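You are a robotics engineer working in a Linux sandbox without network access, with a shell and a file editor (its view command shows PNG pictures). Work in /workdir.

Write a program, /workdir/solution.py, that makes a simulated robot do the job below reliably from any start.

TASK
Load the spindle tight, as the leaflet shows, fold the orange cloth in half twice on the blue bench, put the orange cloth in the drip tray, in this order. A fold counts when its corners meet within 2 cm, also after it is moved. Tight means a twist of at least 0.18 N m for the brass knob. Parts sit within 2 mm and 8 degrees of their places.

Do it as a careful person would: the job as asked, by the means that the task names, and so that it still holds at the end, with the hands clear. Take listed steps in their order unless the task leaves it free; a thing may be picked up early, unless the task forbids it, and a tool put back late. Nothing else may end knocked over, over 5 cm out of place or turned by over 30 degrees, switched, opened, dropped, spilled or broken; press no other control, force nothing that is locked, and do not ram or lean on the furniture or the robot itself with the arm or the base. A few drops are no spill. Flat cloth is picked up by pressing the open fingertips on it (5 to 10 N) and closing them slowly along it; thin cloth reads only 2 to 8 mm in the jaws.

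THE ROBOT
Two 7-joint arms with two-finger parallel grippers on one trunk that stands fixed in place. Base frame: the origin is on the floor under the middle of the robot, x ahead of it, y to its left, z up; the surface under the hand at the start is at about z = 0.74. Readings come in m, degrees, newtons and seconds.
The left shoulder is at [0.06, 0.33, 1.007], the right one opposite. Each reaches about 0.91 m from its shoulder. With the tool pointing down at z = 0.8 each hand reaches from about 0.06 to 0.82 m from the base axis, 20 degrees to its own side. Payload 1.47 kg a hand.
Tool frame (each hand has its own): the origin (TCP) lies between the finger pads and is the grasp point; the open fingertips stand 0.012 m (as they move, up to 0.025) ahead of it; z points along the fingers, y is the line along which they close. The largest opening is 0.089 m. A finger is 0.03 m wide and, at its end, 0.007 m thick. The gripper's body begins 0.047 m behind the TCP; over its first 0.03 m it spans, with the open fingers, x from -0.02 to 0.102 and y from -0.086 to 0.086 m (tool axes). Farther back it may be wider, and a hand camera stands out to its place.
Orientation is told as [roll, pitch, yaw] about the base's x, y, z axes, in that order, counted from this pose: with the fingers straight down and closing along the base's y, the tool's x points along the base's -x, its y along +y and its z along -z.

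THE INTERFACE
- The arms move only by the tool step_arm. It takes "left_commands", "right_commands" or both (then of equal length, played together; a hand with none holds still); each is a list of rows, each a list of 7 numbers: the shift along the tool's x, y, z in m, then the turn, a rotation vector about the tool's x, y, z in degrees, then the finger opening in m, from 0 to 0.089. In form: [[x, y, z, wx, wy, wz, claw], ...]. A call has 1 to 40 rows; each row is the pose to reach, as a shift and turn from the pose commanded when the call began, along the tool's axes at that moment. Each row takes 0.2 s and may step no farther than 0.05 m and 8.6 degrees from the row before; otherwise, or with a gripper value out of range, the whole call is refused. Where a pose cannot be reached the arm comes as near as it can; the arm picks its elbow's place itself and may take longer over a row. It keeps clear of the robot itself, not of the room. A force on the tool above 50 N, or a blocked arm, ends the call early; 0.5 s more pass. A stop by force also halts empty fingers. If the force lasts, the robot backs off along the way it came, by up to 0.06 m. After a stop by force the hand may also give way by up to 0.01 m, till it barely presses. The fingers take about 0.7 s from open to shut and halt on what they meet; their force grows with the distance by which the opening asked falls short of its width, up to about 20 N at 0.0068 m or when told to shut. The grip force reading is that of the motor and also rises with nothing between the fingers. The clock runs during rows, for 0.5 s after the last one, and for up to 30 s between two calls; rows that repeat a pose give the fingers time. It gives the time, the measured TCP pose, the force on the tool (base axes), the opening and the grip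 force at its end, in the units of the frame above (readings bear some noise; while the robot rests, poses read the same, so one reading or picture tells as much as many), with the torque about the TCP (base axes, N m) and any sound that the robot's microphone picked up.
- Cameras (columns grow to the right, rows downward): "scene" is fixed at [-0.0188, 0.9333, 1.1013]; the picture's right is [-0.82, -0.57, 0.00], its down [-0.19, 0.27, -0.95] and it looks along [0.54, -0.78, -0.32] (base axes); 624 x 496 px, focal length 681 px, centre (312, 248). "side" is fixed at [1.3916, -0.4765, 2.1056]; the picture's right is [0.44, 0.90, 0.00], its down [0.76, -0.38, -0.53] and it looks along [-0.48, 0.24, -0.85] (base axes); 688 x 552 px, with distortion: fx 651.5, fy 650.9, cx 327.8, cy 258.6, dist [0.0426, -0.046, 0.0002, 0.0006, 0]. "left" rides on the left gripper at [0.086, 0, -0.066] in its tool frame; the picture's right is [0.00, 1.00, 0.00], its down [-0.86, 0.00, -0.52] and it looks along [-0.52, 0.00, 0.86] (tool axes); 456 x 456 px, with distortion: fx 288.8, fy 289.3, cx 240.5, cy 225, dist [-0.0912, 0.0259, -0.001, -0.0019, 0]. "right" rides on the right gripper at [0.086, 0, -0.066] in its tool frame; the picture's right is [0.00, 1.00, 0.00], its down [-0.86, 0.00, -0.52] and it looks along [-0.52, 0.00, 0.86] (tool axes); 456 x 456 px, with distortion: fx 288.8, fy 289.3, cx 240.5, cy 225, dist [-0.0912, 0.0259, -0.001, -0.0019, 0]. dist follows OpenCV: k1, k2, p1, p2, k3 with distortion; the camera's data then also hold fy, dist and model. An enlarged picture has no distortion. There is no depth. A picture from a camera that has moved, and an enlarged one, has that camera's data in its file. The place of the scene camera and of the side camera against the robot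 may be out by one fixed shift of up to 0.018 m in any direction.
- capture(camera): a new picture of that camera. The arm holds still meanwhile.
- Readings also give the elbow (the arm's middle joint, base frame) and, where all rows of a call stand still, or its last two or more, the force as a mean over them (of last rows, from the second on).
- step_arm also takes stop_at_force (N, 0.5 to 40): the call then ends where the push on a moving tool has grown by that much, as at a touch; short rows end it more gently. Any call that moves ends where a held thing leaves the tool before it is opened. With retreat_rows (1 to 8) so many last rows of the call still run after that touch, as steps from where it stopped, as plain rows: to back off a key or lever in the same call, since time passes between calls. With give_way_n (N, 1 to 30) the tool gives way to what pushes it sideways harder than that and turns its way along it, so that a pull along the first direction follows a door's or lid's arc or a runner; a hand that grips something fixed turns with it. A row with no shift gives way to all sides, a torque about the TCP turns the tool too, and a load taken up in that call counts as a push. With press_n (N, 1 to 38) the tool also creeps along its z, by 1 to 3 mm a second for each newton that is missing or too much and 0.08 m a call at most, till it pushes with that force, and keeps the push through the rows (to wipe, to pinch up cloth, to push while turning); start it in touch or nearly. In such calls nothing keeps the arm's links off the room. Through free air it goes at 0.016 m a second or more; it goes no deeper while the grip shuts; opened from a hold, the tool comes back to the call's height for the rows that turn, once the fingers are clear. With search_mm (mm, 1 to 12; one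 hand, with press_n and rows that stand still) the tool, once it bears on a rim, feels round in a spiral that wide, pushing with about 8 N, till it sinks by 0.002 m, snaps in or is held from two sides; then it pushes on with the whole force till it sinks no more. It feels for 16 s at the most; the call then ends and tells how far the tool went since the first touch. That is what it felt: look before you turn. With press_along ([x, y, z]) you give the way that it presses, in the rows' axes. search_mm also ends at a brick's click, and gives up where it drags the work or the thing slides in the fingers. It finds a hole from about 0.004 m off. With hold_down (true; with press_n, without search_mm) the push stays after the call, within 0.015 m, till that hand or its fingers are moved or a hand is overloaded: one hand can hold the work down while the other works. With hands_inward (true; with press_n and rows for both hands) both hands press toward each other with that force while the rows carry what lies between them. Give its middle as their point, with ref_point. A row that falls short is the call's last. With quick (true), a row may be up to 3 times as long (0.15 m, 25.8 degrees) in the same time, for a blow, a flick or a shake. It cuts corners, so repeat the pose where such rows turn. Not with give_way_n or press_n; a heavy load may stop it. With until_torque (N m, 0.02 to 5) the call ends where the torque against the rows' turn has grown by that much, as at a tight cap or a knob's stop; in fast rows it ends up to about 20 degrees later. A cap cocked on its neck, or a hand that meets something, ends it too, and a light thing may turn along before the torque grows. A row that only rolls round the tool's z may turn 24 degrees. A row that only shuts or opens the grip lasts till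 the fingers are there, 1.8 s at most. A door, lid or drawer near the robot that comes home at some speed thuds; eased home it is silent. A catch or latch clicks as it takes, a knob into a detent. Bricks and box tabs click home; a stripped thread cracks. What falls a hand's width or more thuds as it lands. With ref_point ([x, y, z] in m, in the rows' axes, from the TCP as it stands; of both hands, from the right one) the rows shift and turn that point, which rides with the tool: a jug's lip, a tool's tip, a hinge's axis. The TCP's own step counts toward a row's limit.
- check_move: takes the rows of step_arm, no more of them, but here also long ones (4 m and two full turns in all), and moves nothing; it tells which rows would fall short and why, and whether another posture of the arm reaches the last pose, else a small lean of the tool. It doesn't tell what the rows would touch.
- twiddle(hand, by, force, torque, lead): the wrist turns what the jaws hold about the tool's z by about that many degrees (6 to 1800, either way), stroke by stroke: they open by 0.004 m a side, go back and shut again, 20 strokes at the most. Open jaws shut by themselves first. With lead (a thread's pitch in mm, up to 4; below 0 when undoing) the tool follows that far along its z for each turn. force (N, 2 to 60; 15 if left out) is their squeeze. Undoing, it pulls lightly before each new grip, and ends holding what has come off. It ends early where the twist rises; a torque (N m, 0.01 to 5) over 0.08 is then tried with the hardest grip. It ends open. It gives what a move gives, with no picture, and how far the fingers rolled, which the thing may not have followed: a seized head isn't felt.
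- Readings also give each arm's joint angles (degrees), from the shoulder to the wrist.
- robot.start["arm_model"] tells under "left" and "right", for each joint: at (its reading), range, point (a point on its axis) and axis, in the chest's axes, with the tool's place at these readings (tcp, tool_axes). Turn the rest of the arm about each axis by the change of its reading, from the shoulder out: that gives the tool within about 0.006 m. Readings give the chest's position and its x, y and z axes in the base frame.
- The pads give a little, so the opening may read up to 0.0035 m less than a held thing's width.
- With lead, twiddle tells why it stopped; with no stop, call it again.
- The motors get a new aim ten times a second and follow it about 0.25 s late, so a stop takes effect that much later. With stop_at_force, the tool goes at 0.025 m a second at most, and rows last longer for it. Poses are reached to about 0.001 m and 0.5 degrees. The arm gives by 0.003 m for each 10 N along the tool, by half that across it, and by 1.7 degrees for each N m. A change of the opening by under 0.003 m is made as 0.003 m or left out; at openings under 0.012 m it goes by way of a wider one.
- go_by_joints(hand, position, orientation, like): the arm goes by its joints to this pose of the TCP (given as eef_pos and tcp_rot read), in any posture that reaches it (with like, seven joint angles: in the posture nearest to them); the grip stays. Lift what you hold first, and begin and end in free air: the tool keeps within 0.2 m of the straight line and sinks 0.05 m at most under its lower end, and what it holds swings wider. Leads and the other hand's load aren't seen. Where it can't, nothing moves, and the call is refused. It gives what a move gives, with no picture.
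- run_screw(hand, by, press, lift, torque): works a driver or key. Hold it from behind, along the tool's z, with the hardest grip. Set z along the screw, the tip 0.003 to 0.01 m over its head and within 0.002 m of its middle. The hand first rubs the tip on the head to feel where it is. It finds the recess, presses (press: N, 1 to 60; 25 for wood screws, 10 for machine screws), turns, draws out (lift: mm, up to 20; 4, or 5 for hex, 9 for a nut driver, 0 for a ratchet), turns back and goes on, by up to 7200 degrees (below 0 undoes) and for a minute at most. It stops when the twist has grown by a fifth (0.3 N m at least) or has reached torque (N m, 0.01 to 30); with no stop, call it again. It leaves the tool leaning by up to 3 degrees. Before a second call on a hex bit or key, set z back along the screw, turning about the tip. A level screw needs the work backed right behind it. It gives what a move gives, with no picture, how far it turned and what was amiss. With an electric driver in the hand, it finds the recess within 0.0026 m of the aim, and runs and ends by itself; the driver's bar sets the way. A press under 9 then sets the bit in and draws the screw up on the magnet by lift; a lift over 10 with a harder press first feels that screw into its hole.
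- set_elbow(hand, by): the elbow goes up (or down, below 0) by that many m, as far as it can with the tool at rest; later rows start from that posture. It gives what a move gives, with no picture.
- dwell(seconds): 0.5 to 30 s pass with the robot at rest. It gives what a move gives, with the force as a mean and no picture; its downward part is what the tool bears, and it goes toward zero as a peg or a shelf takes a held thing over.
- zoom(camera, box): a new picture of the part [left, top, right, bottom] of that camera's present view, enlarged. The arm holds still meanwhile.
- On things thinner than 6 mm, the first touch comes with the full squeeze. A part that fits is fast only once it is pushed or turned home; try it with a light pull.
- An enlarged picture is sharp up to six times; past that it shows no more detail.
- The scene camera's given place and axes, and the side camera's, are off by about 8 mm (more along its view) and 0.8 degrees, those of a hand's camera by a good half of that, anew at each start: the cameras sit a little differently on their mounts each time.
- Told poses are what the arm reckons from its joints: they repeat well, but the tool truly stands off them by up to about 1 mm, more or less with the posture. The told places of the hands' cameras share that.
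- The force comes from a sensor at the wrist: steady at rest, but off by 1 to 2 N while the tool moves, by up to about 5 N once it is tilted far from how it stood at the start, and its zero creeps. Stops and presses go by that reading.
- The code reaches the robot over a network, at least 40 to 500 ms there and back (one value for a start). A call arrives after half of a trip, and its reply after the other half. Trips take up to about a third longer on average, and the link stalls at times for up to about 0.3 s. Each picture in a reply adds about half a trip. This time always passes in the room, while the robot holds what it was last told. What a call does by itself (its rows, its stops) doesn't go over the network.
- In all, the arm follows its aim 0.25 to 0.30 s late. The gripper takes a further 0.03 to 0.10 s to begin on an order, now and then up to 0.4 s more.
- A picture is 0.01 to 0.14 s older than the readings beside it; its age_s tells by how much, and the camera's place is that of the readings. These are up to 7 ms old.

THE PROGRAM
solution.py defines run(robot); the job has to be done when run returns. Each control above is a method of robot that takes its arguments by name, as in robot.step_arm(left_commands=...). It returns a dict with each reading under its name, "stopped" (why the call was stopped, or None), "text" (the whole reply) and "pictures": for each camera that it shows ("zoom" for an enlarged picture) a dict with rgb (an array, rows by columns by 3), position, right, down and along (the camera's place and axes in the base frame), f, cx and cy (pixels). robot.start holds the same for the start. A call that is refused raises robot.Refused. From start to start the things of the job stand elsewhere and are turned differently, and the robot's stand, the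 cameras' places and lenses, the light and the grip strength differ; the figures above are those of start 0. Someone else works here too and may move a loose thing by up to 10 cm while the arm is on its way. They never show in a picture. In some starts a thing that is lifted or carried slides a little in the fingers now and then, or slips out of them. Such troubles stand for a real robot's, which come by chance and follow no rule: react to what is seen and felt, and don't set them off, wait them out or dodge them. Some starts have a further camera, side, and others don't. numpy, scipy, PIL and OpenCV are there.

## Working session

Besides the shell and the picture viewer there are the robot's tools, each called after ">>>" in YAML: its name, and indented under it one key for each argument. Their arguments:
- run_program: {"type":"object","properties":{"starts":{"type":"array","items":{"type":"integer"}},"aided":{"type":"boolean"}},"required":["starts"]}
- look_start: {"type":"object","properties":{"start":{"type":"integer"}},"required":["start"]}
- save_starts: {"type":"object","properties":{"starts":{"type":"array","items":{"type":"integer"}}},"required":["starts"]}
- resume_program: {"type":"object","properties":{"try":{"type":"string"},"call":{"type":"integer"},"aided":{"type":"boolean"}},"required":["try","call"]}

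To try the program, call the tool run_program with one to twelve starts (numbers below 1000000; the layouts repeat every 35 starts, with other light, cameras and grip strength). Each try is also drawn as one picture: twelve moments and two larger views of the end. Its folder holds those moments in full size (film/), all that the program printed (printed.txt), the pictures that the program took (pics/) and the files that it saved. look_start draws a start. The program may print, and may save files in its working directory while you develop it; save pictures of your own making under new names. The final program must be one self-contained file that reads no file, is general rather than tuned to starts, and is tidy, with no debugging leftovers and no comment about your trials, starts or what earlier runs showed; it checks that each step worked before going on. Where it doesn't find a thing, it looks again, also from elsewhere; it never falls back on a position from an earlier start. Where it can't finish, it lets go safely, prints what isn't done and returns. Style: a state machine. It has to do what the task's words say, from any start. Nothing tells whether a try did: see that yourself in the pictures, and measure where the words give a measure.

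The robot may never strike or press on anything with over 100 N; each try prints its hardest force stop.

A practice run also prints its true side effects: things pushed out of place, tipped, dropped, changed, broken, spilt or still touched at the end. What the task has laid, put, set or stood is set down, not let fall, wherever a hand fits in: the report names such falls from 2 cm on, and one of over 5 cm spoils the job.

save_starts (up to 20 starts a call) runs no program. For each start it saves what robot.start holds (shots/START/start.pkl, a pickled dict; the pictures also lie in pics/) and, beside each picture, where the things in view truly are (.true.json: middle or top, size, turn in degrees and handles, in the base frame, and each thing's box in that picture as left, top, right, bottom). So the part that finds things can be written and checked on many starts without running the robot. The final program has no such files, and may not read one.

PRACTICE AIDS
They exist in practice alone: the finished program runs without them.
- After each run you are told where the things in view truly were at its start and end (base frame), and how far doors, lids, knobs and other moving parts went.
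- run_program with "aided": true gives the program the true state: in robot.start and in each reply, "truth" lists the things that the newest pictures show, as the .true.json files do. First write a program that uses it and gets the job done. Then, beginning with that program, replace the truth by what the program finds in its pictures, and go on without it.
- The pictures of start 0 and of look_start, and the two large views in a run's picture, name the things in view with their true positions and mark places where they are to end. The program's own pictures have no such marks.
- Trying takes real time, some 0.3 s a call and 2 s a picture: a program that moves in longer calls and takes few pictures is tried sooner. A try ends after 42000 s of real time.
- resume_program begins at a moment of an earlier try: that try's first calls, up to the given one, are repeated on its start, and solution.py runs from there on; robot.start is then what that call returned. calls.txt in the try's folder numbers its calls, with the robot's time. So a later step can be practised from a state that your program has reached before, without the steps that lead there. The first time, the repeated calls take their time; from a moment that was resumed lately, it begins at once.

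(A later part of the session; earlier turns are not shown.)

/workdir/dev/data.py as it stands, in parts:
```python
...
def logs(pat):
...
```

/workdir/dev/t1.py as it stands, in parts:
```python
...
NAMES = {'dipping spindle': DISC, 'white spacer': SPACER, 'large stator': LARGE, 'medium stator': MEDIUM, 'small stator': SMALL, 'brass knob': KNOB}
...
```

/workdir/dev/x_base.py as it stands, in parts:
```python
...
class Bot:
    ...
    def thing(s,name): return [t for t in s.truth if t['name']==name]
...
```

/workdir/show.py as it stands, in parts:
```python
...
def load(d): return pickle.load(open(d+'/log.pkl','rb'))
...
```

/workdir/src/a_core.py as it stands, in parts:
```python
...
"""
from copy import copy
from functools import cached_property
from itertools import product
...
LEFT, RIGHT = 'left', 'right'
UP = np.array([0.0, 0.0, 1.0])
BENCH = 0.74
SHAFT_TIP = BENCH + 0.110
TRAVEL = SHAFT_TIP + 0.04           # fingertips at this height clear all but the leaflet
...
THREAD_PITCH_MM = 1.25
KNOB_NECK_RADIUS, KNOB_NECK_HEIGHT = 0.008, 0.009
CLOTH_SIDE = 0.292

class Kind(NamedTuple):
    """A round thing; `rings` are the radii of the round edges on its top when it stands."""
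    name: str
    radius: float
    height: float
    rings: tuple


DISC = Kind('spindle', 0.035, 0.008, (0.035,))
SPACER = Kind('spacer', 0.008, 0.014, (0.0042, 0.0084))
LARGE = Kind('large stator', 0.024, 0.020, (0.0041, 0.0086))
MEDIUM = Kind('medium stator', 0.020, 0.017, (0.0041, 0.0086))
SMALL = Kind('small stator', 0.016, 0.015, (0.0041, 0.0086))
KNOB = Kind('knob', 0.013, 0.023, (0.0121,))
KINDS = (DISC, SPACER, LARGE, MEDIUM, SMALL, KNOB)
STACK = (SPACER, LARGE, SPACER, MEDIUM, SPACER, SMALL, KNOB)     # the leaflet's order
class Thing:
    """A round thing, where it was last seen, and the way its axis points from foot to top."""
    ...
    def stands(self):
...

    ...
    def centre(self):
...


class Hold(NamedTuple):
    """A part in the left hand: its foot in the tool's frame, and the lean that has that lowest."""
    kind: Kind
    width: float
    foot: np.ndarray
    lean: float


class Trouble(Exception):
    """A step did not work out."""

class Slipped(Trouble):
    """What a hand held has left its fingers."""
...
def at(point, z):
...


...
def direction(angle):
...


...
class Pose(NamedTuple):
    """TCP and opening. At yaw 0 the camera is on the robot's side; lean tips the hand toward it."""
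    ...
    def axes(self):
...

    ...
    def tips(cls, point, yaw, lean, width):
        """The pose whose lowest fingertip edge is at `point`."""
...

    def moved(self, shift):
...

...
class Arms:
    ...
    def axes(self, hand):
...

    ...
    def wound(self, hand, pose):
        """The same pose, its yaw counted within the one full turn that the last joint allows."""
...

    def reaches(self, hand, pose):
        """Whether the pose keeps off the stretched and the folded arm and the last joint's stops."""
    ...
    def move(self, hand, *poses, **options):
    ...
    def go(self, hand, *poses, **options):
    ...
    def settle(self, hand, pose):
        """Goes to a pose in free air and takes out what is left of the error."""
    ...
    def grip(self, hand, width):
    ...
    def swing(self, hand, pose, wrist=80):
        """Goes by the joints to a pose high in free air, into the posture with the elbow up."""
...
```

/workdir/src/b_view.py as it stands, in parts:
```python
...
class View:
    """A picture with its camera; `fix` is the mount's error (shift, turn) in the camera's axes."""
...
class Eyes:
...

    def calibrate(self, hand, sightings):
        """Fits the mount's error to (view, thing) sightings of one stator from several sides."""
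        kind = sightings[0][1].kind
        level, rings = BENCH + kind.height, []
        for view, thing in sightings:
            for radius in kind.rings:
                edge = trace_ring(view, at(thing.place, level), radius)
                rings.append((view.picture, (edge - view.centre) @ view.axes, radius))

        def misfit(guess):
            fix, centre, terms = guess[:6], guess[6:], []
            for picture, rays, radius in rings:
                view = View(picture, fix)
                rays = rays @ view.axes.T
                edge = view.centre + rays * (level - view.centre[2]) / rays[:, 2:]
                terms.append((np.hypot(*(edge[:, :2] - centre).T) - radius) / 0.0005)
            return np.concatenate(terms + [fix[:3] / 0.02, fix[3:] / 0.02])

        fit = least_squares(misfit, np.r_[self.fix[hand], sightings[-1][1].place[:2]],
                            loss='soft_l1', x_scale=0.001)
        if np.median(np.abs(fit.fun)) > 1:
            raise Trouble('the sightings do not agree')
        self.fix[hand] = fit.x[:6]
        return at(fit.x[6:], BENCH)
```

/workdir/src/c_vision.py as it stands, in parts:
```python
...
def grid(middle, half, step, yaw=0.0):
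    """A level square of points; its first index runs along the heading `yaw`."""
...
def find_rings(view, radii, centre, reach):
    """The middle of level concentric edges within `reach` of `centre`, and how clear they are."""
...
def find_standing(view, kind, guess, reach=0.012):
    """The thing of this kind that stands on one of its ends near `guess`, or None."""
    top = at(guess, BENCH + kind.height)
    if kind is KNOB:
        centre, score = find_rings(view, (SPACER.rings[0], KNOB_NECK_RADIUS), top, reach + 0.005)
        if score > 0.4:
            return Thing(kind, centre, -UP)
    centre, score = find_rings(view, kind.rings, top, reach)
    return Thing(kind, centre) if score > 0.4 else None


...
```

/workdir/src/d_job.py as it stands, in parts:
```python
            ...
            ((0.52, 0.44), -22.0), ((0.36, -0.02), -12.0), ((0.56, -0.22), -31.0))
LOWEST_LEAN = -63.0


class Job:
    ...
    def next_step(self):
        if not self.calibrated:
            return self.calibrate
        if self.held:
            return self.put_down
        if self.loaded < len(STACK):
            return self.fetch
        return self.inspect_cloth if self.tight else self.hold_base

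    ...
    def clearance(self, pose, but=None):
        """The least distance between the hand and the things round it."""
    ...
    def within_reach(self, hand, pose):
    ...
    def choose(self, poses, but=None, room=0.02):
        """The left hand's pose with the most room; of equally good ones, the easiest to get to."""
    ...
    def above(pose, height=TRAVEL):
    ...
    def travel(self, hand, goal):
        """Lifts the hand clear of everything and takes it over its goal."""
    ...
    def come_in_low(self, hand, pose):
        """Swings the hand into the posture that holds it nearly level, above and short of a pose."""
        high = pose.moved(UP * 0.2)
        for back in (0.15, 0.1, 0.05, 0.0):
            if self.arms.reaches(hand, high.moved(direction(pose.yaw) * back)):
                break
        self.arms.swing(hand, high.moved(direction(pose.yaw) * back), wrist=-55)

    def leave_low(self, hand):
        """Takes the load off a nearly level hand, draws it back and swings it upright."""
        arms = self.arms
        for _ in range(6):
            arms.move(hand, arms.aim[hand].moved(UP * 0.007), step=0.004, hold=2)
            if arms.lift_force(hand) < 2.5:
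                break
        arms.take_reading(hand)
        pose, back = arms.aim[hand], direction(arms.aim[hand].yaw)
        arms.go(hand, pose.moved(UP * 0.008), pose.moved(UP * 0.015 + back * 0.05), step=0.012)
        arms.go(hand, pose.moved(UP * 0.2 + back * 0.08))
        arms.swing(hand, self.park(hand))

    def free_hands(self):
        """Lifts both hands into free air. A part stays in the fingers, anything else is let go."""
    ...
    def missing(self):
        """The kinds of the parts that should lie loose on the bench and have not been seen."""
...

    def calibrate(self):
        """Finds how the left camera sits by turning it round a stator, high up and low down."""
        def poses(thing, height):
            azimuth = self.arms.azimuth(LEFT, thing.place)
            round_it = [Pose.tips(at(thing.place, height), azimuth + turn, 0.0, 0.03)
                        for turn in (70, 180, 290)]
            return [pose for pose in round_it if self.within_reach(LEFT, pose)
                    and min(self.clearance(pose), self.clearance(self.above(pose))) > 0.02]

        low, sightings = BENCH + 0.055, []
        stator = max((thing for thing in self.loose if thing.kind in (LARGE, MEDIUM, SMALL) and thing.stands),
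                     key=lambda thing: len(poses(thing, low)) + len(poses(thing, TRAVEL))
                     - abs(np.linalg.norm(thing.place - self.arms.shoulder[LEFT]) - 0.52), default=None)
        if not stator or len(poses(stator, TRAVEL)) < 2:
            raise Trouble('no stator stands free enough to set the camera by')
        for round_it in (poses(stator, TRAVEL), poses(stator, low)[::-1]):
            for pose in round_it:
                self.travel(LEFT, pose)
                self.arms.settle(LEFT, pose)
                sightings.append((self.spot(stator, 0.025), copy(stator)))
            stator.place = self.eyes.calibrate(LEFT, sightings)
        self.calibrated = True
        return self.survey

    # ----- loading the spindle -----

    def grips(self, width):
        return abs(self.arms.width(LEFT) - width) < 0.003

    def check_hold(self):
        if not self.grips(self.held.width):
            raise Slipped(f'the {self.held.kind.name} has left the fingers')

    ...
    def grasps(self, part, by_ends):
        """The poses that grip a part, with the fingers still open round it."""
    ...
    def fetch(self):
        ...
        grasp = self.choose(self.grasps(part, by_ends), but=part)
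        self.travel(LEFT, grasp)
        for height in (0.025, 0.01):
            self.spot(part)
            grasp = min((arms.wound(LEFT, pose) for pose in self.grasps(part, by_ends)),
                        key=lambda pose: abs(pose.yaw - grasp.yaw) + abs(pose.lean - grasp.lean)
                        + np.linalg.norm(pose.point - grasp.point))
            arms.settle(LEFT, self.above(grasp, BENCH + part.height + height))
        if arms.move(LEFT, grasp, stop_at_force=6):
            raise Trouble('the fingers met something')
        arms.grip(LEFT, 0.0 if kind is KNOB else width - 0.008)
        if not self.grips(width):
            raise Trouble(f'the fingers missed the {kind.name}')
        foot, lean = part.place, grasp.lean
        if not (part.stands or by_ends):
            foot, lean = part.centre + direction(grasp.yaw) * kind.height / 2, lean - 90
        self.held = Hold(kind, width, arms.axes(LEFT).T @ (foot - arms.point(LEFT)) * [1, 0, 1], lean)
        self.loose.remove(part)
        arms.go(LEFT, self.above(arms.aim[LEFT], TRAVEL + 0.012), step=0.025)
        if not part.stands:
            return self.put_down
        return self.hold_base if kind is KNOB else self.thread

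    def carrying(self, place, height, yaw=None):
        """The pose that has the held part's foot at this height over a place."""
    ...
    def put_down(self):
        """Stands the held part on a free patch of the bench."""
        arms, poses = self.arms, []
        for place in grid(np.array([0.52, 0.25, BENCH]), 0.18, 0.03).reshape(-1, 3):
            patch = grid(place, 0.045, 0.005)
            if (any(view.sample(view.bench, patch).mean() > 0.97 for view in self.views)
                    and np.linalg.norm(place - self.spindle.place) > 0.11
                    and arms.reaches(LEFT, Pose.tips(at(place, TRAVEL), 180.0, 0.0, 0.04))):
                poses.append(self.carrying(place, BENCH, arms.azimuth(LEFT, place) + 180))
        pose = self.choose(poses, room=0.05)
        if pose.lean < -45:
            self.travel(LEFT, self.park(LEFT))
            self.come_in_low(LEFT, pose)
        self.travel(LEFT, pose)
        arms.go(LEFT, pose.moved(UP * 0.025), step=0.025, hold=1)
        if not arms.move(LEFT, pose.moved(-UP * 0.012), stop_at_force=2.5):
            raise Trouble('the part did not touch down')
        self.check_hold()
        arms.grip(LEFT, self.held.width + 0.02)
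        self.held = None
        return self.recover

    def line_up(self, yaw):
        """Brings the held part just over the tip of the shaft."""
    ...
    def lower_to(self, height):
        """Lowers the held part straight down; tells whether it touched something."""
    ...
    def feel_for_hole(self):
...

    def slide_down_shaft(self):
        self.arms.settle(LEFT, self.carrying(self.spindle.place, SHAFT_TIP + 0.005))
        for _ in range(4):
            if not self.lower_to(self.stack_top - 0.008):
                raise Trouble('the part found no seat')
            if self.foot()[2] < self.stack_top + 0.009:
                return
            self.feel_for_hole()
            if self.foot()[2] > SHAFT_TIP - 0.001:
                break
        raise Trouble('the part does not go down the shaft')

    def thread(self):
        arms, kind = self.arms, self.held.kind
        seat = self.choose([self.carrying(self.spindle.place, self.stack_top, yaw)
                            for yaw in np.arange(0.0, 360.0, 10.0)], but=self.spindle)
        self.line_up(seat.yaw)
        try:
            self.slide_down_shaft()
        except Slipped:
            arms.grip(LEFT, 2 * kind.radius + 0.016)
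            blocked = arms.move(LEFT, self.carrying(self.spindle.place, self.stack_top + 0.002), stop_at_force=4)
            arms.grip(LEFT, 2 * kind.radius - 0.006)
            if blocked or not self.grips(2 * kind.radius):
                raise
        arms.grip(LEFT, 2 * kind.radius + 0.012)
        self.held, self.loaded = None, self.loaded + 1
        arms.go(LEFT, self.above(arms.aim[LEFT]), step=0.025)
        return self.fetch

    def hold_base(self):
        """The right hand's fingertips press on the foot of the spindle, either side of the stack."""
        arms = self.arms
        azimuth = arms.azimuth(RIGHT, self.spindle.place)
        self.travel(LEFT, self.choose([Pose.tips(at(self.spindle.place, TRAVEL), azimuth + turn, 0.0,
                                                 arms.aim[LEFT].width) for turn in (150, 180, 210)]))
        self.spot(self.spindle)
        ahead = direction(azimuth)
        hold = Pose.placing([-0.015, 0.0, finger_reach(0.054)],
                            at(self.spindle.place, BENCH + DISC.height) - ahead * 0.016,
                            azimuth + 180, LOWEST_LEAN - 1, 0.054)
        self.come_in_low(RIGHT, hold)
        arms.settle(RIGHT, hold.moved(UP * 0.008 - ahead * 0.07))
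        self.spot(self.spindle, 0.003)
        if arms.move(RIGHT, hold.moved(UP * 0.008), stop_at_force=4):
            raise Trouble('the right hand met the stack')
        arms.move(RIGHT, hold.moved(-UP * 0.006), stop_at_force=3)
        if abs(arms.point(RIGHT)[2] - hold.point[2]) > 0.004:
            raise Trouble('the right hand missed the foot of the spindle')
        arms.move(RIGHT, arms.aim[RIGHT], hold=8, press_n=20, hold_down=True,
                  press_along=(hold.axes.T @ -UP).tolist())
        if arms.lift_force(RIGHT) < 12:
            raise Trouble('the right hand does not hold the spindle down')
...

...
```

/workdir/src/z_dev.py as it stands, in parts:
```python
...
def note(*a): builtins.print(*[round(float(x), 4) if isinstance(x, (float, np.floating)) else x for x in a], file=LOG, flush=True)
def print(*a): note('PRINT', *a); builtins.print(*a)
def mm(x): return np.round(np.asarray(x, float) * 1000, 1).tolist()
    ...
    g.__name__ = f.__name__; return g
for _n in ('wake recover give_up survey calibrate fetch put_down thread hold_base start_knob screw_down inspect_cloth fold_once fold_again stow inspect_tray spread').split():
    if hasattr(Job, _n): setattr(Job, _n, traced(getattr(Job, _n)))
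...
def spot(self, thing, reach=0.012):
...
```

View /workdir/v.png

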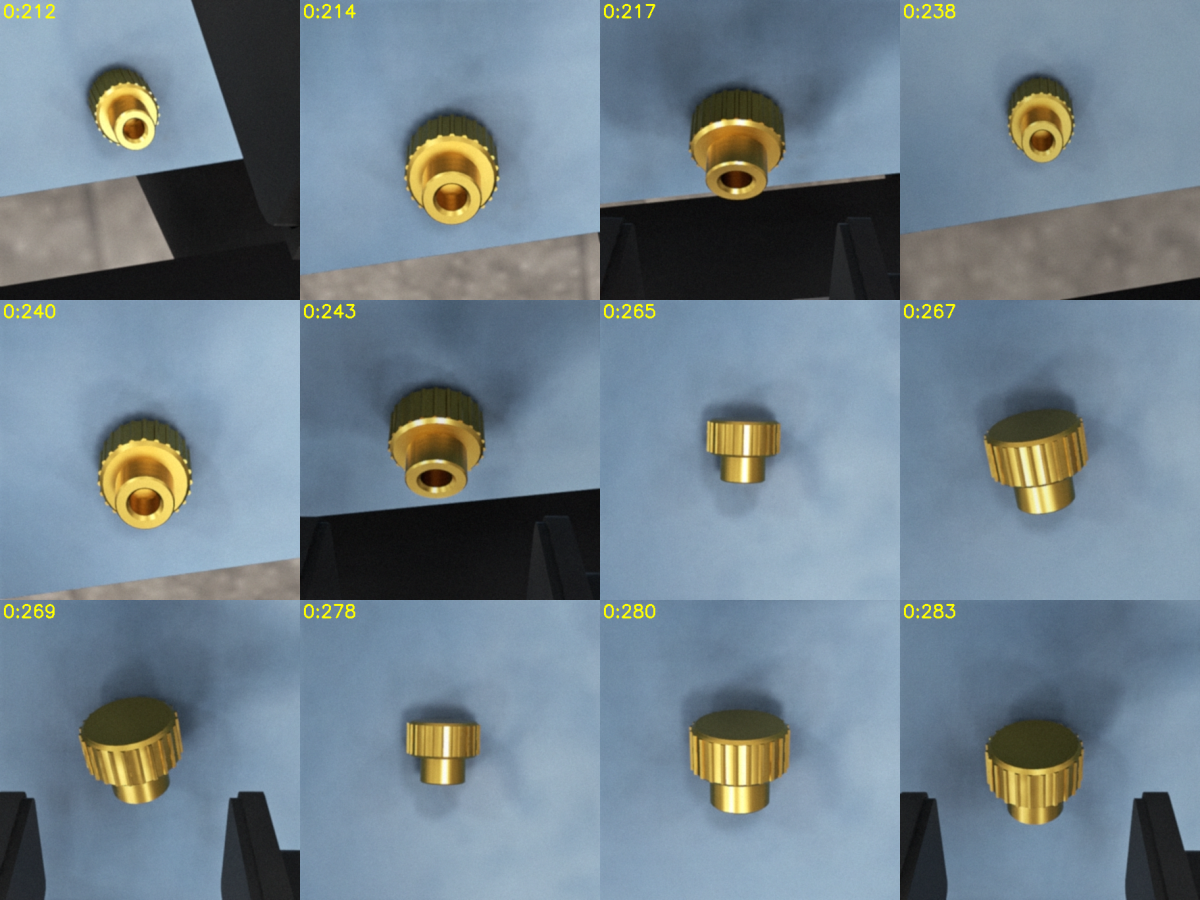

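```bash
cd /workdir && cat dev/data.py; sed -n 1,12p dev/t1.py; cat dev/t3.py; ls runs | tr '\n' ' ' | cut -c1-1500; awk '$1>=486 && $1<=500' runs/033_start0/trace.txt | cut -c1-190
```

```text
import pickle,glob,json,cv2,numpy as np,sys
sys.path.insert(0,'/workdir')
def src(*names):
    g={'note':lambda *a:None}
    exec(''.join(open(f'/workdir/src/{n}.py').read() for n in names),g); return g
def logs(pat):
    for d in sorted(glob.glob('/workdir/runs/'+pat),key=lambda d:(d.split('/')[-1][:3],int(d.split('start')[1]))):
        try: L=pickle.load(open(d+'/log.pkl','rb'))
        except Exception: continue
        for e in L: e['pic']['rgb']=cv2.imdecode(e['png'],1); e['run']=d.split('/')[-1]
        yield d.split('/')[-1],L
def shots(cam):
    for n in range(40):
        st=pickle.load(open(f'/workdir/shots/{n}/start.pkl','rb'))
        yield n,st['pictures'][cam],json.load(open(f'/workdir/shots/{n}/pics/000_{cam}.true.json'))['things']
import sys,time; sys.path.insert(0,'/workdir/dev')
from data import *
g=src('a_core','b_view','c_vision'); globals().update(g)
np.set_printoptions(precision=1,suppress=True,linewidth=220)
NAMES = {'dipping spindle': DISC, 'white spacer': SPACER, 'large stator': LARGE, 'medium stator': MEDIUM, 'small stator': SMALL, 'brass knob': KNOB}
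K={k.name:k for k in KINDS}
if __name__=='__main__':
  for name,L in logs(sys.argv[1]):
    for e in L:
        v=View(e['pic'],np.zeros(6)); t0=time.time()
        if e['state']=='survey' and e['kind_of']=='capture':
            lf=find_leaflet(v,np.array([.68,.23,BENCH])); T=[t for t in e['truth'] if t['name']=='leaflet']; t1=time.time()
from t1 import *
bad=0;n=0
for name,L in logs('031_start*'):
    for e in L:
        if e.get('tag')!='locate' or e['n']%3: continue
        v=View(e['pic'],np.zeros(6)); t0=time.time(); th=identify(v,e['guess']); n+=1
        if not th or th.kind.name!=e['kind'] or not th.stands: print(name,e['n'],e['kind'],th and (th.kind.name,th.axis,(th.place-e['guess'])*1000),round(time.time()-t0,1))
print(n)
003_start0 004_start0 005_start0 006_start0 007_start0 008_start0 009_start0 010_start1 011_start1 011_start28 011_start33 011_start6 012_start1 012_start28 012_start6 013_start0 013_start28 013_start6 013_start7 014_start0 014_start2 014_start5 014_start7 015_start5 016_start0 016_start2 016_start5 016_start7 017_start0 017_start2 017_start5 017_start7 018_start0 018_start2 018_start5 018_start7 019_start0 019_start2 019_start5 019_start7 020_start0 020_start2 020_start28 020_start5 020_start6 020_start7 021_start0 021_start1 021_start17 021_start19 021_start25 021_start3 021_start30 021_start31 021_start4 021_start6 021_start8 021_start9 022_start0 022_start1 022_start17 022_start3 022_start4 022_start6 022_start8 022_start9 023_start0 024_start0 024_start1 024_start17 024_start19 024_start25 024_start3 024_start4 024_start6 024_start8 024_start9 025_start1 025_start17 025_start25 025_start30 025_start31 025_start33 025_start34 025_start8 026_start0 027_start0 028_start0 029_start0 030_start0 030_start3 031_start0 031_start1 031_start14 031_start25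 031_start3 031_start5 032_start0 032_start12 032_start14 032_start17 032_start2 032_start21 032_start7 032_start9 033_start0 033_start1 033_start2 
486 732.6 step_arm l 2  [0.5465, 0.1314, 0.9015] [0.0, -0.2, -136.4] [0.4, 1.0, 0.0] 0.0259 19.6 [-93, -50, 96, 106, 52, 75, 32] 
488 736.1 step_arm l 14  [0.5462, 0.1327, 0.9014] [0.0, -0.3, -42.4] [0.3, 1.1, 0.2] 0.0259 19.9 [-93, -63, 88, 106, 63, 85, 120] 
489 737.2 step_arm l 2  [0.5463, 0.1324, 0.8912] [-0.2, -0.2, -42.0] [0.5, 0.9, -0.2] 0.0259 19.8 [-93, -63, 89, 106, 64, 84, 120] 
490 738.4 step_arm l 1 {'stop_at_force': 3.5} [0.5459, 0.132, 0.8851] [-0.1, -0.2, -42.0] [0.3, 0.9, 0.5] 0.0259 20.3 [-93, -63, 89, 106, 64, 83, 120] stopped in row 1 (left hand): the force
491 745.3 step_arm l 4 {'press_n': 5, 'search_mm': 4} [0.5495, 0.1301, 0.8771] [-0.2, -0.8, -41.9] [0.8, 0.9, 1.0] 0.0259 20.0 [-93, -64, 91, 107, 65, 82, 120] stopped in row 4 (left hand): 
492 749.9 step_arm l 20 {'press_n': 4} [0.5446, 0.1273, 0.8764] [1.1, 0.0, 167.9] [-8.2, -1.6, 3.0] 0.0259 20.0 [-96, -41, 106, 109, 45, 66, -20] 
493 754.5 step_arm l 20 {'press_n': 4} [0.5532, 0.1345, 0.8778] [-0.7, -0.9, 18.1] [6.2, 5.2, 2.7] 0.0259 20.1 [-112, -25, 129, 111, 24, 54, -157] 
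494 755.7 step_arm l 3  [0.5517, 0.1337, 0.8783] [-0.7, -0.8, 18.0] [6.1, 3.7, -1.0] 0.0259 19.7 [-112, -24, 129, 111, 23, 54, -156] 
495 756.9 step_arm l 3  [0.5514, 0.1331, 0.8797] [-0.7, -0.7, 18.0] [5.7, 3.1, -2.1] 0.0259 19.8 [-112, -24, 129, 111, 23, 55, -156] 
496 758.2 step_arm l 3  [0.5511, 0.133, 0.8816] [-0.7, -0.7, 18.0] [6.0, 2.9, -2.1] 0.0259 19.9 [-112, -24, 129, 111, 23, 55, -156] 
497 759.3 step_arm l 20  [0.5494, 0.1315, 0.9247] [-0.9, -0.4, 22.0] [0.4, 1.2, -0.1] 0.0259 20.1 [-109, -21, 125, 108, 20, 60, -150] stopped in row 3 (right hand): the held 
498 760.2 step_arm l 1  [0.5495, 0.132, 0.9267] [-0.1, -0.2, 22.1] [0.4, 0.9, 0.1] 0.0259 20.2 [-109, -21, 125, 107, 20, 62, -150] 
499 761.5 step_arm r 1  [0.5294, 0.1153, 0.7678] [3.1, 63.4, -133.8] [0.1, -0.3, 17.2] 0.0725 2.9 [43, 54, 1, 118, 2, -55, -3] 
500 762.9 step_arm r 4  [0.5284, 0.1153, 0.7688] [1.8, 62.8, -134.7] [0.9, 0.9, 8.4] 0.0713 0.8 [43, 53, 1, 119, 1, -54, -2] 
```

```bash
cd /workdir && cat > dev/t5.py <<'E'
from t1 import *
import collections
S=collections.defaultdict(list)
for pat in ('031_start*','033_start*'):
  for name,L in logs(pat):
    for e in L:
        if e.get('tag') not in ('locate','identify') or not e['truth']: continue
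        T=[t for t in e['truth'] if t['name'] in NAMES and t['centre'][2]<0.80 and (t['name']=='dipping spindle' or t['centre'][2]<0.77)]
        if not T: continue
        t=min(T,key=lambda t:np.linalg.norm((t['centre']-e['guess'])[:2])-0.003*(t['name']=='dipping spindle'))
        if np.linalg.norm((t['centre']-e['guess'])[:2])>0.02: continue
        v=View(e['pic'],e['fix'] if e.get('fix') is not None else np.zeros(6)); k=NAMES[t['name']]
        g0=e.get('found',e['guess']) if t['tilt']<10 else np.array(t['centre']); top=at(g0,BENCH+k.height); tilt=int(round(t['tilt']/90))
        S[(k.name,tilt,'own',e['tag'])].append(find_rings(v,k.rings,top,0.012)[1])
        if k is not DISC: S[(k.name,tilt,'neck',e['tag'])].append(find_rings(v,(0.0042,0.008),at(g0,BENCH+KNOB.height),0.017)[1])
for k in sorted(S): print(k,len(S[k]),np.round(np.percentile(S[k],[0,10,50,100]),2).tolist())
E
cd dev && python3 t5.py; python3 - <<'E'
import json,numpy as np,glob
R=[]
for n in range(35):
    for f in glob.glob(f'/workdir/shots/{n}/pics/000_*.true.json'):
        T=[t for t in json.load(open(f))['things'] if t['name']=='dipping spindle']
        if T: R.append(np.hypot(T[0]['centre'][0]-.06,T[0]['centre'][1]+.33)); break
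print(np.sort(R).round(2).tolist())
E
```

```text
('knob', 0, 'neck', 'identify') 13 [0.18, 0.19, 0.21, 0.22]
('knob', 0, 'neck', 'locate') 13 [0.18, 0.21, 0.24, 0.31]
('knob', 0, 'own', 'identify') 13 [0.76, 0.76, 0.88, 0.97]
('knob', 0, 'own', 'locate') 13 [0.72, 0.74, 0.82, 0.87]
('knob', 1, 'neck', 'identify') 4 [0.35, 0.35, 0.37, 0.38]
('knob', 1, 'neck', 'locate') 8 [0.25, 0.28, 0.33, 0.36]
('knob', 1, 'own', 'identify') 4 [0.49, 0.49, 0.52, 0.57]
('knob', 1, 'own', 'locate') 8 [0.38, 0.39, 0.41, 0.46]
('knob', 2, 'neck', 'identify') 2 [0.77, 0.78, 0.81, 0.85]
('knob', 2, 'neck', 'locate') 4 [0.75, 0.75, 0.8, 0.89]
('knob', 2, 'own', 'identify') 2 [0.58, 0.59, 0.64, 0.71]
('knob', 2, 'own', 'locate') 4 [0.5, 0.51, 0.62, 0.73]
('large stator', 0, 'neck', 'identify') 6 [0.9, 0.92, 0.94, 0.95]
('large stator', 0, 'neck', 'locate') 48 [0.61, 0.73, 0.9, 0.98]
('large stator', 0, 'own', 'identify') 6 [0.89, 0.89, 0.91, 0.93]
('large stator', 0, 'own', 'locate') 48 [0.63, 0.72, 0.9, 0.98]
('medium stator', 0, 'neck', 'identify') 7 [0.92, 0.93, 0.96, 0.97]
('medium stator', 0, 'neck', 'locate') 27 [0.67, 0.84, 0.9, 0.96]
('medium stator', 0, 'own', 'identify') 7 [0.91, 0.91, 0.92, 0.94]
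('medium stator', 0, 'own', 'locate') 27 [0.69, 0.79, 0.87, 0.97]
('small stator', 0, 'neck', 'identify') 13 [0.89, 0.9, 0.96, 0.97]
('small stator', 0, 'neck', 'locate') 30 [0.28, 0.78, 0.9, 0.97]
('small stator', 0, 'own', 'identify') 13 [0.8, 0.82, 0.91, 0.96]
('small stator', 0, 'own', 'locate') 30 [0.25, 0.29, 0.81, 0.97]
('spacer', 0, 'neck', 'identify') 20 [0.94, 0.95, 0.97, 0.99]
('spacer', 0, 'neck', 'locate') 53 [0.51, 0.81, 0.95, 0.98]
('spacer', 0, 'own', 'identify') 20 [0.96, 0.97, 0.97, 0.99]
('spacer', 0, 'own', 'locate') 53 [0.64, 0.84, 0.96, 0.98]
('spacer', 1, 'neck', 'locate') 2 [0.21, 0.22, 0.24, 0.26]
('spacer', 1, 'own', 'locate') 2 [0.25, 0.25, 0.26, 0.26]
('spindle', 0, 'own', 'identify') 26 [0.71, 0.72, 0.74, 0.98]
('spindle', 0, 'own', 'locate') 78 [0.35, 0.51, 0.63, 0.91]
[0.58, 0.6, 0.62, 0.63, 0.64, 0.66, 0.66, 0.66, 0.68, 0.68, 0.68, 0.69, 0.69, 0.7, 0.71, 0.71, 0.71, 0.71, 0.72, 0.73, 0.73, 0.75, 0.76, 0.76, 0.77, 0.78, 0.79, 0.79, 0.8, 0.81, 0.82, 0.83, 0.83, 0.83, 0.86]
```

```bash
cd /workdir && f(){ awk -v a=$2 -v b=$3 '$1>=a && $1<=b' runs/$1/trace.txt | sed 's/step_arm//; s/stopped in row/S/; s/(left hand)//; s/stop_at_force/sf/' | cut -c1-150; }; f 033_start0 122 138; echo; f 033_start0 186 192; echo; f 033_start1 99 107; echo; f 033_start1 119 127
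```

```text
123 155.6  l 2  [0.4732, 0.1253, 0.7891] [-0.1, -0.3, 150.0] [0.2, 0.2, 0.2] 0.0557 0.1 [-10, 20, 37, 130, -20, 37, 11] 
124 156.6  l 2  [0.474, 0.1261, 0.7894] [0.1, 0.2, 150.0] [0.3, -0.1, 0.2] 0.0557 0.1 [-11, 19, 37, 130, -20, 36, 10] 
125 158.1  l 1 {'sf': 6} [0.4732, 0.1255, 0.7666] [0.1, 0.1, 150.0] [0.1, -0.1, 0.3] 0.0557 0.1 [-10, 23, 36, 130, -24, 33, 14] 
126 159.1  l 1  [0.4734, 0.1255, 0.7667] [0.0, 0.2, 150.0] [0.7, 0.3, 0.3] 0.0403 15.9 [-10, 23, 36, 130, -24, 33, 14] 
127 161.1  l 7  [0.4732, 0.1264, 0.9272] [0.1, 0.1, 150.1] [0.1, -0.1, -1.0] 0.0403 16.0 [-18, 1, 44, 123, -1, 56, -3] 
128 162.7  l 4  [0.5589, 0.1316, 0.9268] [0.1, 0.2, 150.0] [0.3, 0.0, -0.9] 0.0403 16.0 [-14, 19, 40, 105, -14, 61, 1] 
129 163.7  l 2  [0.5585, 0.1324, 0.8918] [0.1, 0.1, 150.0] [0.2, 0.0, -0.9] 0.0403 16.6 [-16, 22, 41, 108, -17, 57, 3] 
130 164.7  l 2  [0.5589, 0.1312, 0.8919] [0.1, 0.1, 150.0] [0.0, -0.1, -0.8] 0.0403 16.2 [-15, 22, 41, 108, -17, 57, 3] 
132 166.1  l 2  [0.5576, 0.1298, 0.8822] [0.1, 0.2, 150.0] [0.0, 0.2, -0.5] 0.0403 16.2 [-15, 22, 41, 108, -18, 55, 4] 
133 167.1  l 2  [0.5586, 0.1304, 0.8818] [-0.1, -0.3, 150.0] [0.5, -0.1, -0.6] 0.0403 15.5 [-14, 23, 41, 108, -18, 56, 4] 
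134 168.4  l 2 {'sf': 3.5} [0.558, 0.1304, 0.8756] [-0.1, -0.3, 150.0] [0.3, 0.1, -0.8] 0.0401 16.6 [-14, 23, 40, 108, -18, 55, 4] S 1 : the force 
135 172.9  l 4 {'press_n': 5, 'search_mm': 4} [0.5563, 0.131, 0.8579] [-0.2, -0.1, 150.0] [-1.5, 0.5, 0.1] 0.0396 18.4 [-14, 24, 39, 110, -20, 52, 5] 
136 175.3  l 2 {'sf': 3.5} [0.5572, 0.1308, 0.8226] [-0.2, 0.0, 150.0] [0.5, 0.0, 0.3] 0.0396 18.8 [-12, 28, 37, 111, -23, 48, 7] S 2 : the force 
137 176.3  l 1  [0.5572, 0.1308, 0.8226] [-0.2, 0.0, 150.0] [-0.2, 0.0, 0.1] 0.0523 0.1 [-12, 28, 37, 111, -23, 48, 7] 
138 177.7  l 4  [0.5564, 0.1305, 0.9124] [-0.2, 0.1, 150.0] [0.1, -0.4, -0.2] 0.0523 0.0 [-14, 19, 41, 107, -15, 59, 2] 

187 233.9  l 2  [0.558, 0.1306, 0.883] [0.2, 0.1, 170.4] [0.1, 0.4, -0.1] 0.0319 19.5 [-19, 24, 46, 108, -21, 56, 26] 
188 235.8  l 2  [0.5585, 0.1298, 0.8815] [0.1, 0.1, 169.9] [0.3, 0.1, -0.1] 0.0319 19.6 [-19, 24, 46, 108, -21, 56, 26] 
189 237.0  l 1 {'sf': 3.5} [0.5578, 0.1299, 0.8756] [0.1, 0.0, 169.9] [-0.5, 0.5, 0.2] 0.0319 19.3 [-19, 25, 46, 109, -21, 55, 26] S 1 : the force 
190 241.4  l 4 {'press_n': 5, 'search_mm': 4} [0.5573, 0.1301, 0.8543] [-0.5, 0.0, 169.8] [0.5, 0.0, 0.8] 0.0319 19.4 [-17, 27, 44, 110, -23, 53, 28] 
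191 242.4  l 1 {'sf': 3.5} [0.5573, 0.1301, 0.8543] [-0.4, 0.0, 169.8] [0.4, 0.3, 0.7] 0.0319 19.4 [-17, 27, 44, 110, -23, 53, 28] S 1 : the force 
192 243.4  l 1  [0.5573, 0.1301, 0.8543] [-0.4, 0.0, 169.8] [0.2, 0.1, 0.0] 0.0444 0.1 [-17, 27, 44, 110, -23, 53, 28] 

99 143.5  l 2  [0.5226, 0.3541, 0.8939] [-0.2, 0.1, -90.0] [0.0, -0.3, -0.2] 0.0168 22.5 [-5, 4, 2, 125, 0, 51, 87] 
100 144.7  l 2  [0.5233, 0.3541, 0.8932] [0.2, -0.2, -90.0] [0.0, -0.1, -0.2] 0.0168 21.9 [-5, 4, 2, 125, 0, 51, 87] 
102 146.2  l 2  [0.5232, 0.3544, 0.8832] [0.2, -0.2, -90.0] [0.0, -0.2, -0.1] 0.0168 22.3 [-5, 5, 2, 126, 0, 49, 87] 
103 147.6  l 3 {'sf': 3.5} [0.5233, 0.3543, 0.8757] [0.2, -0.2, -90.0] [-0.2, -0.2, -0.4] 0.0168 22.4 [-5, 6, 2, 126, 0, 48, 87] S 1 : the force 
104 171.3  l 4 {'press_n': 5, 'search_mm': 4} [0.5232, 0.3542, 0.8086] [0.0, 0.0, -88.9] [-0.2, 1.1, 3.6] 0.0168 22.0 [-4, 13, 1, 129, 0, 37, 88] 
105 172.5  l 1 {'sf': 3.5} [0.523, 0.3542, 0.8085] [0.0, 0.0, -89.7] [-0.3, 0.2, 1.4] 0.0168 21.8 [-4, 13, 1, 129, 0, 37, 88] S 1 : the force 
106 173.6  l 1  [0.523, 0.3542, 0.8084] [0.0, 0.0, -90.2] [-0.2, -0.1, -0.1] 0.0276 0.0 [-4, 13, 1, 129, 0, 38, 87] 
107 175.4  l 5  [0.5225, 0.3537, 0.9152] [0.0, 0.0, -90.2] [-0.2, -0.1, -0.3] 0.0279 0.1 [-4, 2, 1, 123, 0, 54, 87] 

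119 191.4  l 2  [0.5226, 0.3544, 0.8928] [0.1, -0.2, -89.9] [-0.2, -0.1, -1.3] 0.0408 23.9 [-6, 4, 3, 125, 0, 51, 87] 
120 192.6  l 2  [0.5236, 0.3537, 0.8929] [0.1, -0.2, -89.9] [-0.3, -0.2, -1.4] 0.0408 23.6 [-6, 4, 3, 125, 0, 51, 87] 
122 194.2  l 2  [0.5238, 0.3538, 0.8826] [0.1, -0.2, -89.9] [-0.2, -0.2, -1.1] 0.0408 23.4 [-6, 5, 3, 126, 0, 49, 87] 
123 195.6  l 2 {'sf': 3.5} [0.5236, 0.354, 0.8747] [0.1, -0.2, -89.9] [-0.5, 0.0, -1.2] 0.0408 23.7 [-6, 6, 3, 126, 0, 48, 87] S 1 : the force 
124 217.8  l 4 {'press_n': 5, 'search_mm': 4} [0.529, 0.3518, 0.8198] [0.1, -0.1, -89.8] [0.8, 2.9, 2.6] 0.0396 22.4 [-5, 13, 2, 128, 0, 39, 88] 
125 218.9  l 1 {'sf': 3.5} [0.5288, 0.3513, 0.8198] [0.0, -0.1, -89.9] [0.7, 2.2, 0.8] 0.0396 22.1 [-5, 13, 2, 128, -1, 40, 88] S 1 : the force 
126 220.1  l 1  [0.5279, 0.3499, 0.8196] [0.0, -0.1, -89.9] [-0.1, 0.1, -0.1] 0.052 0.0 [-5, 12, 2, 128, -1, 40, 88] 
127 221.6  l 4  [0.528, 0.3502, 0.913] [0.1, -0.1, -89.9] [0.0, 0.1, -0.3] 0.052 0.0 [-5, 3, 2, 122, 0, 54, 88] 
```

```bash
cd /workdir && python3 - <<'E'
import re
def sub(f,a,b,n=1):
    s=open(f).read(); assert s.count(a)>=1,(f,a); open(f,'w').write(s.replace(a,b) if n==0 else s.replace(a,b,n))
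A,B,C,D=('src/%s.py'%n for n in ('a_core','b_view','c_vision','d_job'))
sub(A,'0.008, 0.009\n','0.008, 0.011\n')
sub(A,'''    """A round thing; `rings` are the radii of the round edges on its top when it stands."""
    name: str
    radius: float
    height: float
    rings: tuple
''','''    """A round thing. Standing, it shows round edges of the radii `rings`, at least this clearly."""
    name: str
    radius: float
    height: float
    rings: tuple
    clarity: float = 0.55
''')
sub(A,'(0.035,))','(0.035,), 0.33)'); sub(A,'(0.0121,))','(0.0121,), 0.63)')
sub(C,'''        if score > 0.4:
            return Thing(kind, centre, -UP)''','''        if score > SPACER.clarity:
            return Thing(kind, centre, -UP)''')
sub(C,'return Thing(kind, centre) if score > 0.4 else None','return Thing(kind, centre) if score > kind.clarity else None')
s=open(B).read(); i=s.index('    def calibrate(self, hand, sightings)')
open(B,'w').write(s[:i]+'''    def calibrate(self, hand, sightings):
        """Fits the mount's error to (view, point) sightings of one point; returns that point."""
        def misfit(guess):
            terms = [guess[:3] / 0.008, guess[3:6] / 0.008]
            for view, point in sightings:
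                fixed = View(view.picture, guess[:6])
                ray = fixed.axes @ view.axes.T @ (point - view.centre)
                seen = fixed.centre + ray * (point[2] - fixed.centre[2]) / ray[2]
                terms.append((seen[:2] - guess[6:]) / 0.0004)
            return np.concatenate(terms)

        fit = least_squares(misfit, np.r_[self.fix[hand], sightings[-1][1][:2]], x_scale=0.001)
        note('calibration misfit', np.abs(fit.fun).max())
        if np.abs(fit.fun).max() > 4:
            raise Trouble('the sightings do not agree')
        self.fix[hand] = fit.x[:6]
        return at(fit.x[6:], BENCH)
''')
s=open(D).read(); i=s.index('    def calibrate(self):'); j=s.index('    # ----- loading the spindle')
open(D,'w').write(s[:i]+'''    def calibrate(self):
        """Finds how the left camera sits by taking it round a stator, high up and low down."""
        def poses(thing, height, stations):
            azimuth = self.arms.azimuth(LEFT, thing.place)
            round_it = [Pose.tips(at(thing.place, height) + direction(azimuth + 90) * aside,
                                  azimuth + turn, 0.0, 0.03) for turn, aside in stations]
            return [pose for pose in round_it if self.within_reach(LEFT, pose)
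                    and min(self.clearance(pose), self.clearance(self.above(pose))) > 0.02]

        def rounds(thing):
            return (poses(thing, TRAVEL, ((70, 0.0), (180, -0.06), (180, 0.06), (290, 0.0))),
                    poses(thing, BENCH + 0.055, ((290, 0.0), (180, 0.0), (70, 0.0))))

        stators = [thing for thing in self.loose if thing.kind in (LARGE, MEDIUM, SMALL) and thing.stands]
        stator = max(stators, default=None, key=lambda thing: sum(map(len, rounds(thing))) - abs(
            np.linalg.norm(thing.place - self.arms.shoulder[LEFT]) - 0.52))
        if not stator or len(rounds(stator)[0]) < 3:
            raise Trouble('no stator stands free enough to set the camera by')
        sightings = []
        for which in (0, 1):
            for pose in rounds(stator)[which]:
                self.travel(LEFT, pose)
                self.arms.go(LEFT, self.arms.wound(LEFT, pose), hold=2)
                sightings.append((self.spot(stator, 0.025), stator.place + UP * stator.height))
            stator.place = self.eyes.calibrate(LEFT, sightings)
        self.calibrated = True
        return self.survey

'''+s[j:])
sub(A,'from copy import copy\n','')
sub(D,'''        arms.go(hand, pose.moved(UP * 0.2 + back * 0.08))
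''','''        room = np.linalg.norm((pose.point - arms.shoulder[hand])[:2]) - LOW_REACH
        arms.go(hand, pose.moved(UP * 0.2 + back * np.clip(room, 0.0, 0.08)))
''')
sub(D,'''        for back in (0.15, 0.1, 0.05, 0.0):
            if self.arms.reaches(hand, high.moved(direction(pose.yaw) * back)):
                break
        self.arms.swing(hand, high.moved(direction(pose.yaw) * back), wrist=-55)
''','''        room = np.linalg.norm((pose.point - self.arms.shoulder[hand])[:2]) - LOW_REACH
        self.arms.swing(hand, high.moved(direction(pose.yaw) * np.clip(room, 0.0, 0.15)), wrist=-55)
''')
sub(D,'LOWEST_LEAN = -63.0\n','LOWEST_LEAN = -63.0\nLOW_REACH = 0.46                    # a hand that leans so far gets no nearer to its shoulder\n')
sub(D,'''                    and arms.reaches(LEFT, Pose.tips(at(place, TRAVEL), 180.0, 0.0, 0.04))):''','''                    and LOW_REACH + 0.04 < np.linalg.norm((place - arms.shoulder[LEFT])[:2]) < 0.62):''')
sub(D,'grid(np.array([0.52, 0.25, BENCH]), 0.18, 0.03)','grid(np.array([0.56, 0.25, BENCH]), 0.22, 0.02)')
sub(D,'''        arms = self.arms
        for hand, pose in poses.items():
            self.travel(hand, pose)
''','''        arms = self.arms
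        poses = {hand: arms.wound(hand, pose) for hand, pose in poses.items()}
        for hand, pose in poses.items():
            self.travel(hand, pose)
''')
s=open(D).read(); i=s.index('    def slide_down_shaft(self):'); j=s.index('    def hold_base(self):')
open(D,'w').write(s[:i]+'''    def slide_down_shaft(self):
        self.arms.settle(LEFT, self.carrying(self.spindle.place, SHAFT_TIP + 0.005))
        height = np.inf
        for _ in range(6):
            if not self.lower_to(self.stack_top - 0.008):
                raise Trouble('the part found no seat')
            if self.foot()[2] < self.stack_top + 0.009:
                return
            if self.foot()[2] > height - 0.002:
                self.feel_for_hole()
            height = self.foot()[2]
        raise Trouble('the part does not go down the shaft')

    def thread(self):
        seat = self.choose([self.carrying(self.spindle.place, self.stack_top, yaw)
                            for yaw in np.arange(0.0, 360.0, 10.0)], but=self.spindle)
        self.line_up(seat.yaw)
        self.slide_down_shaft()
        return self.release

    def release(self):
        """Leaves the part on its seat and checks that the spindle stands there."""
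        arms, seat = self.arms, at(self.foot(), BENCH)
        arms.grip(LEFT, self.held.width + 0.012)
        self.held, self.loaded, self.spindle.place = None, self.loaded + 1, seat.copy()
        arms.go(LEFT, self.above(arms.aim[LEFT]), step=0.025)
        self.spot(self.spindle)
        if np.linalg.norm(self.spindle.place - seat) > 0.008:
            self.loaded -= 1
            raise Trouble('the part stands beside the shaft')
        return self.fetch

    def feel_stack(self):
        """A part that is missing from the bench may have fallen onto the shaft."""
        arms, kind = self.arms, STACK[self.loaded]
        part = Thing(kind, self.spindle.place)
        part.place[2] = SHAFT_TIP - 0.002 if kind is KNOB else self.stack_top
        grasp = self.choose(self.grasps(part, False), but=self.spindle)
        self.travel(LEFT, grasp)
        self.spot(self.spindle)
        if self.seize(part, grasp.moved(at(self.spindle.place - part.place, 0.0)), 2 * kind.radius):
            return self.release if kind is not KNOB else self.lift_off
        self.free_hands()
        return self.fetch

'''+s[j:])
sub(D,'''        if arms.move(LEFT, grasp, stop_at_force=6):
            raise Trouble('the fingers met something')
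        arms.grip(LEFT, 0.0 if kind is KNOB else width - 0.008)
        if not self.grips(width):
            raise Trouble(f'the fingers missed the {kind.name}')
        foot, lean = part.place, grasp.lean
        if not (part.stands or by_ends):
            foot, lean = part.centre + direction(grasp.yaw) * kind.height / 2, lean - 90
        self.held = Hold(kind, width, arms.axes(LEFT).T @ (foot - arms.point(LEFT)) * [1, 0, 1], lean)
        self.loose.remove(part)
        arms.go(LEFT, self.above(arms.aim[LEFT], TRAVEL + 0.012), step=0.025)
        if not part.stands:
            return self.put_down
        return self.hold_base if kind is KNOB else self.thread
''','''        if not self.seize(part, grasp, width):
            raise Trouble(f'the fingers missed the {kind.name}')
        self.loose.remove(part)
        return self.lift_off

    def seize(self, part, grasp, width):
        """Goes down round a part and shuts the fingers; tells whether they hold it."""
        arms, kind = self.arms, part.kind
        if arms.move(LEFT, grasp, stop_at_force=6):
            raise Trouble('the fingers met something')
        arms.grip(LEFT, width - 0.008 if kind is not KNOB else width - 0.012)
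        if self.grips(width):
            foot, lean = part.place, grasp.lean
            if not part.stands and width == 2 * kind.radius:
                foot, lean = part.centre + direction(grasp.yaw) * kind.height / 2, lean - 90
            self.held = Hold(kind, width, arms.axes(LEFT).T @ (foot - arms.point(LEFT)) * [1, 0, 1],
                             lean, part.stands)
        return bool(self.held)

    def lift_off(self):
        self.arms.go(LEFT, self.above(self.arms.aim[LEFT], TRAVEL + 0.012), step=0.025)
        self.check_hold()
        if not self.held.upright:
            return self.put_down
        return self.hold_base if self.held.kind is KNOB else self.thread
''')
sub(A,'''    lean: float


class Trouble''','''    lean: float
    upright: bool


class Trouble''')
sub(D,'''        if self.loaded < len(STACK):
            return self.fetch
''','''        if self.loaded < len(STACK):
            return self.feel_stack if STACK[self.loaded] in self.missing() else self.fetch
''')
sub('src/z_dev.py','put_down thread','put_down feel_stack thread')
E
grep -n "Slipped" src/*.py | grep -v old_; ./bld a_core b_view c_vision d_job z_dev; ./mk2 2; ./mk2 1 shaft3 slip7flip | cut -c1-200 | head -24
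```

```text
src/a_core.py:81:class Slipped(Trouble):
src/a_core.py:278:            raise (Slipped if 'left the tool' in stopped else Trouble)(stopped)
src/d_job.py:259:            raise Slipped(f'the {self.held.kind.name} has left the fingers')
stack ['white spacer', 'large stator', 'white spacer', 'medium stator', 'white spacer', 'small stator', 'brass knob'] unused events []
wake survey seen 1 views 7 missing [] maxerr 7 
calibra calibration misfit 0.7073
calibration misfit 0.7062
fix [2.8, -2.3, 5.6] [ 0.2  -0.17  0.12]
survey seen 1 views 7 missing [] maxerr 1 
fetch thread fetch thread fetch thread fetch thread fetch thread fetch thread fetch hold_ba start_k screw_d knob top 0.0
inspect cloth [ 0.572 -0.084] yaw 4 size [299.4, 288.6]
cloth [ 0.572 -0.084] yaw 4 size [299.6, 288.6]
fold_on inspect cloth [ 0.46  -0.084] yaw 4 size [151.2, 288.1]
fold_ag inspect cloth [ 0.46  -0.044] yaw 4 size [150.0, 144.8]
stow inspect cloth [ 0.618 -0.347] yaw -1 size [148.2, 154.1]
in tray 0.0784
PRINT The spindle is loaded tight and the folded cloth lies in the drip tray.
seats [0.0, 0.0, 0.0, -0.0, 0.0, 0.0] spot errs [0.0, 0.4] time 236 pics 67
stack ['white spacer', 'large stator', 'white spacer', 'medium stator', 'white spacer', 'small stator', 'brass knob'] unused events []
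wake survey seen 1 views 7 missing [] maxerr 8 
calibra calibration misfit 0.7067
calibration misfit 0.7061
fix [2.8, -2.3, 5.6] [ 0.2  -0.17  0.12]
survey seen 1 views 7 missing [] maxerr 1 
fetch thread fetch thread fetch thread   ! 88 the held thing left the tool
PRINT thread: the spacer has left the fingers
recover survey seen 6 views 4 missing ['spacer'] maxerr 1 
feel_st fetch thread fetch thread fetch   ! 161 the held thing left the tool
PRINT lift_off: the held thing left the tool
recover survey seen 1 views 2 missing [] maxerr 1 
fetch thread   held err [-0.1, 0.0, 0.0] 180
fetch hold_ba start_k screw_d knob top 0.0
inspect cloth [ 0.427 -0.146] yaw 4 size [299.5, 288.2]
cloth [ 0.428 -0.146] yaw 4 size [299.7, 288.7]
fold_on inspect cloth [ 0.46  -0.146] yaw 4 size [151.3, 287.9]
fold_ag inspect cloth [ 0.459 -0.106] yaw 4 size [150.3, 144.7]
stow inspect cloth [ 0.441 -0.429] yaw 2 size [148.3, 153.8]
in tray 0.0795
PRINT The spindle is loaded tight and the folded cloth lies in the drip tray.
seats [0.0, 0.0, -0.0, 0.0, 0.0] spot errs [0.0, 0.4] time 282 pics 88
```

```bash
cd /workdir && python3 - <<'E'
def sub(f,a,b):
    s=open(f).read(); assert s.count(a)==1,(f,a); open(f,'w').write(s.replace(a,b))
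A,B,C,D=('src/%s.py'%n for n in ('a_core','b_view','c_vision','d_job'))
sub(A,'''class Slipped(Trouble):
    """What a hand held has left its fingers."""


''','')
sub(A,"raise (Slipped if 'left the tool' in stopped else Trouble)(stopped)","raise Trouble(stopped)")
sub(D,"raise Slipped(","raise Trouble(")
sub(D,'''        self.spot(self.spindle)
        if np.linalg.norm(self.spindle.place - seat)''','''        self.spot(self.spindle, 0.03)
        if np.linalg.norm(self.spindle.place - seat)''')
sub('src/z_dev.py',"def print(*a): note('PRINT', *a); builtins.print(*a)","def print(*a): note('PRINT', *a)")
E
./bld a_core b_view c_vision d_job z_dev; ./mk2 3 | tail -2
```

```text
PRINT The spindle is loaded tight and the folded cloth lies in the drip tray.
seats [0.0, 0.0, 0.0, -0.0, 0.0, 0.0] spot errs [0.0, 0.2] time 232 pics 65
```

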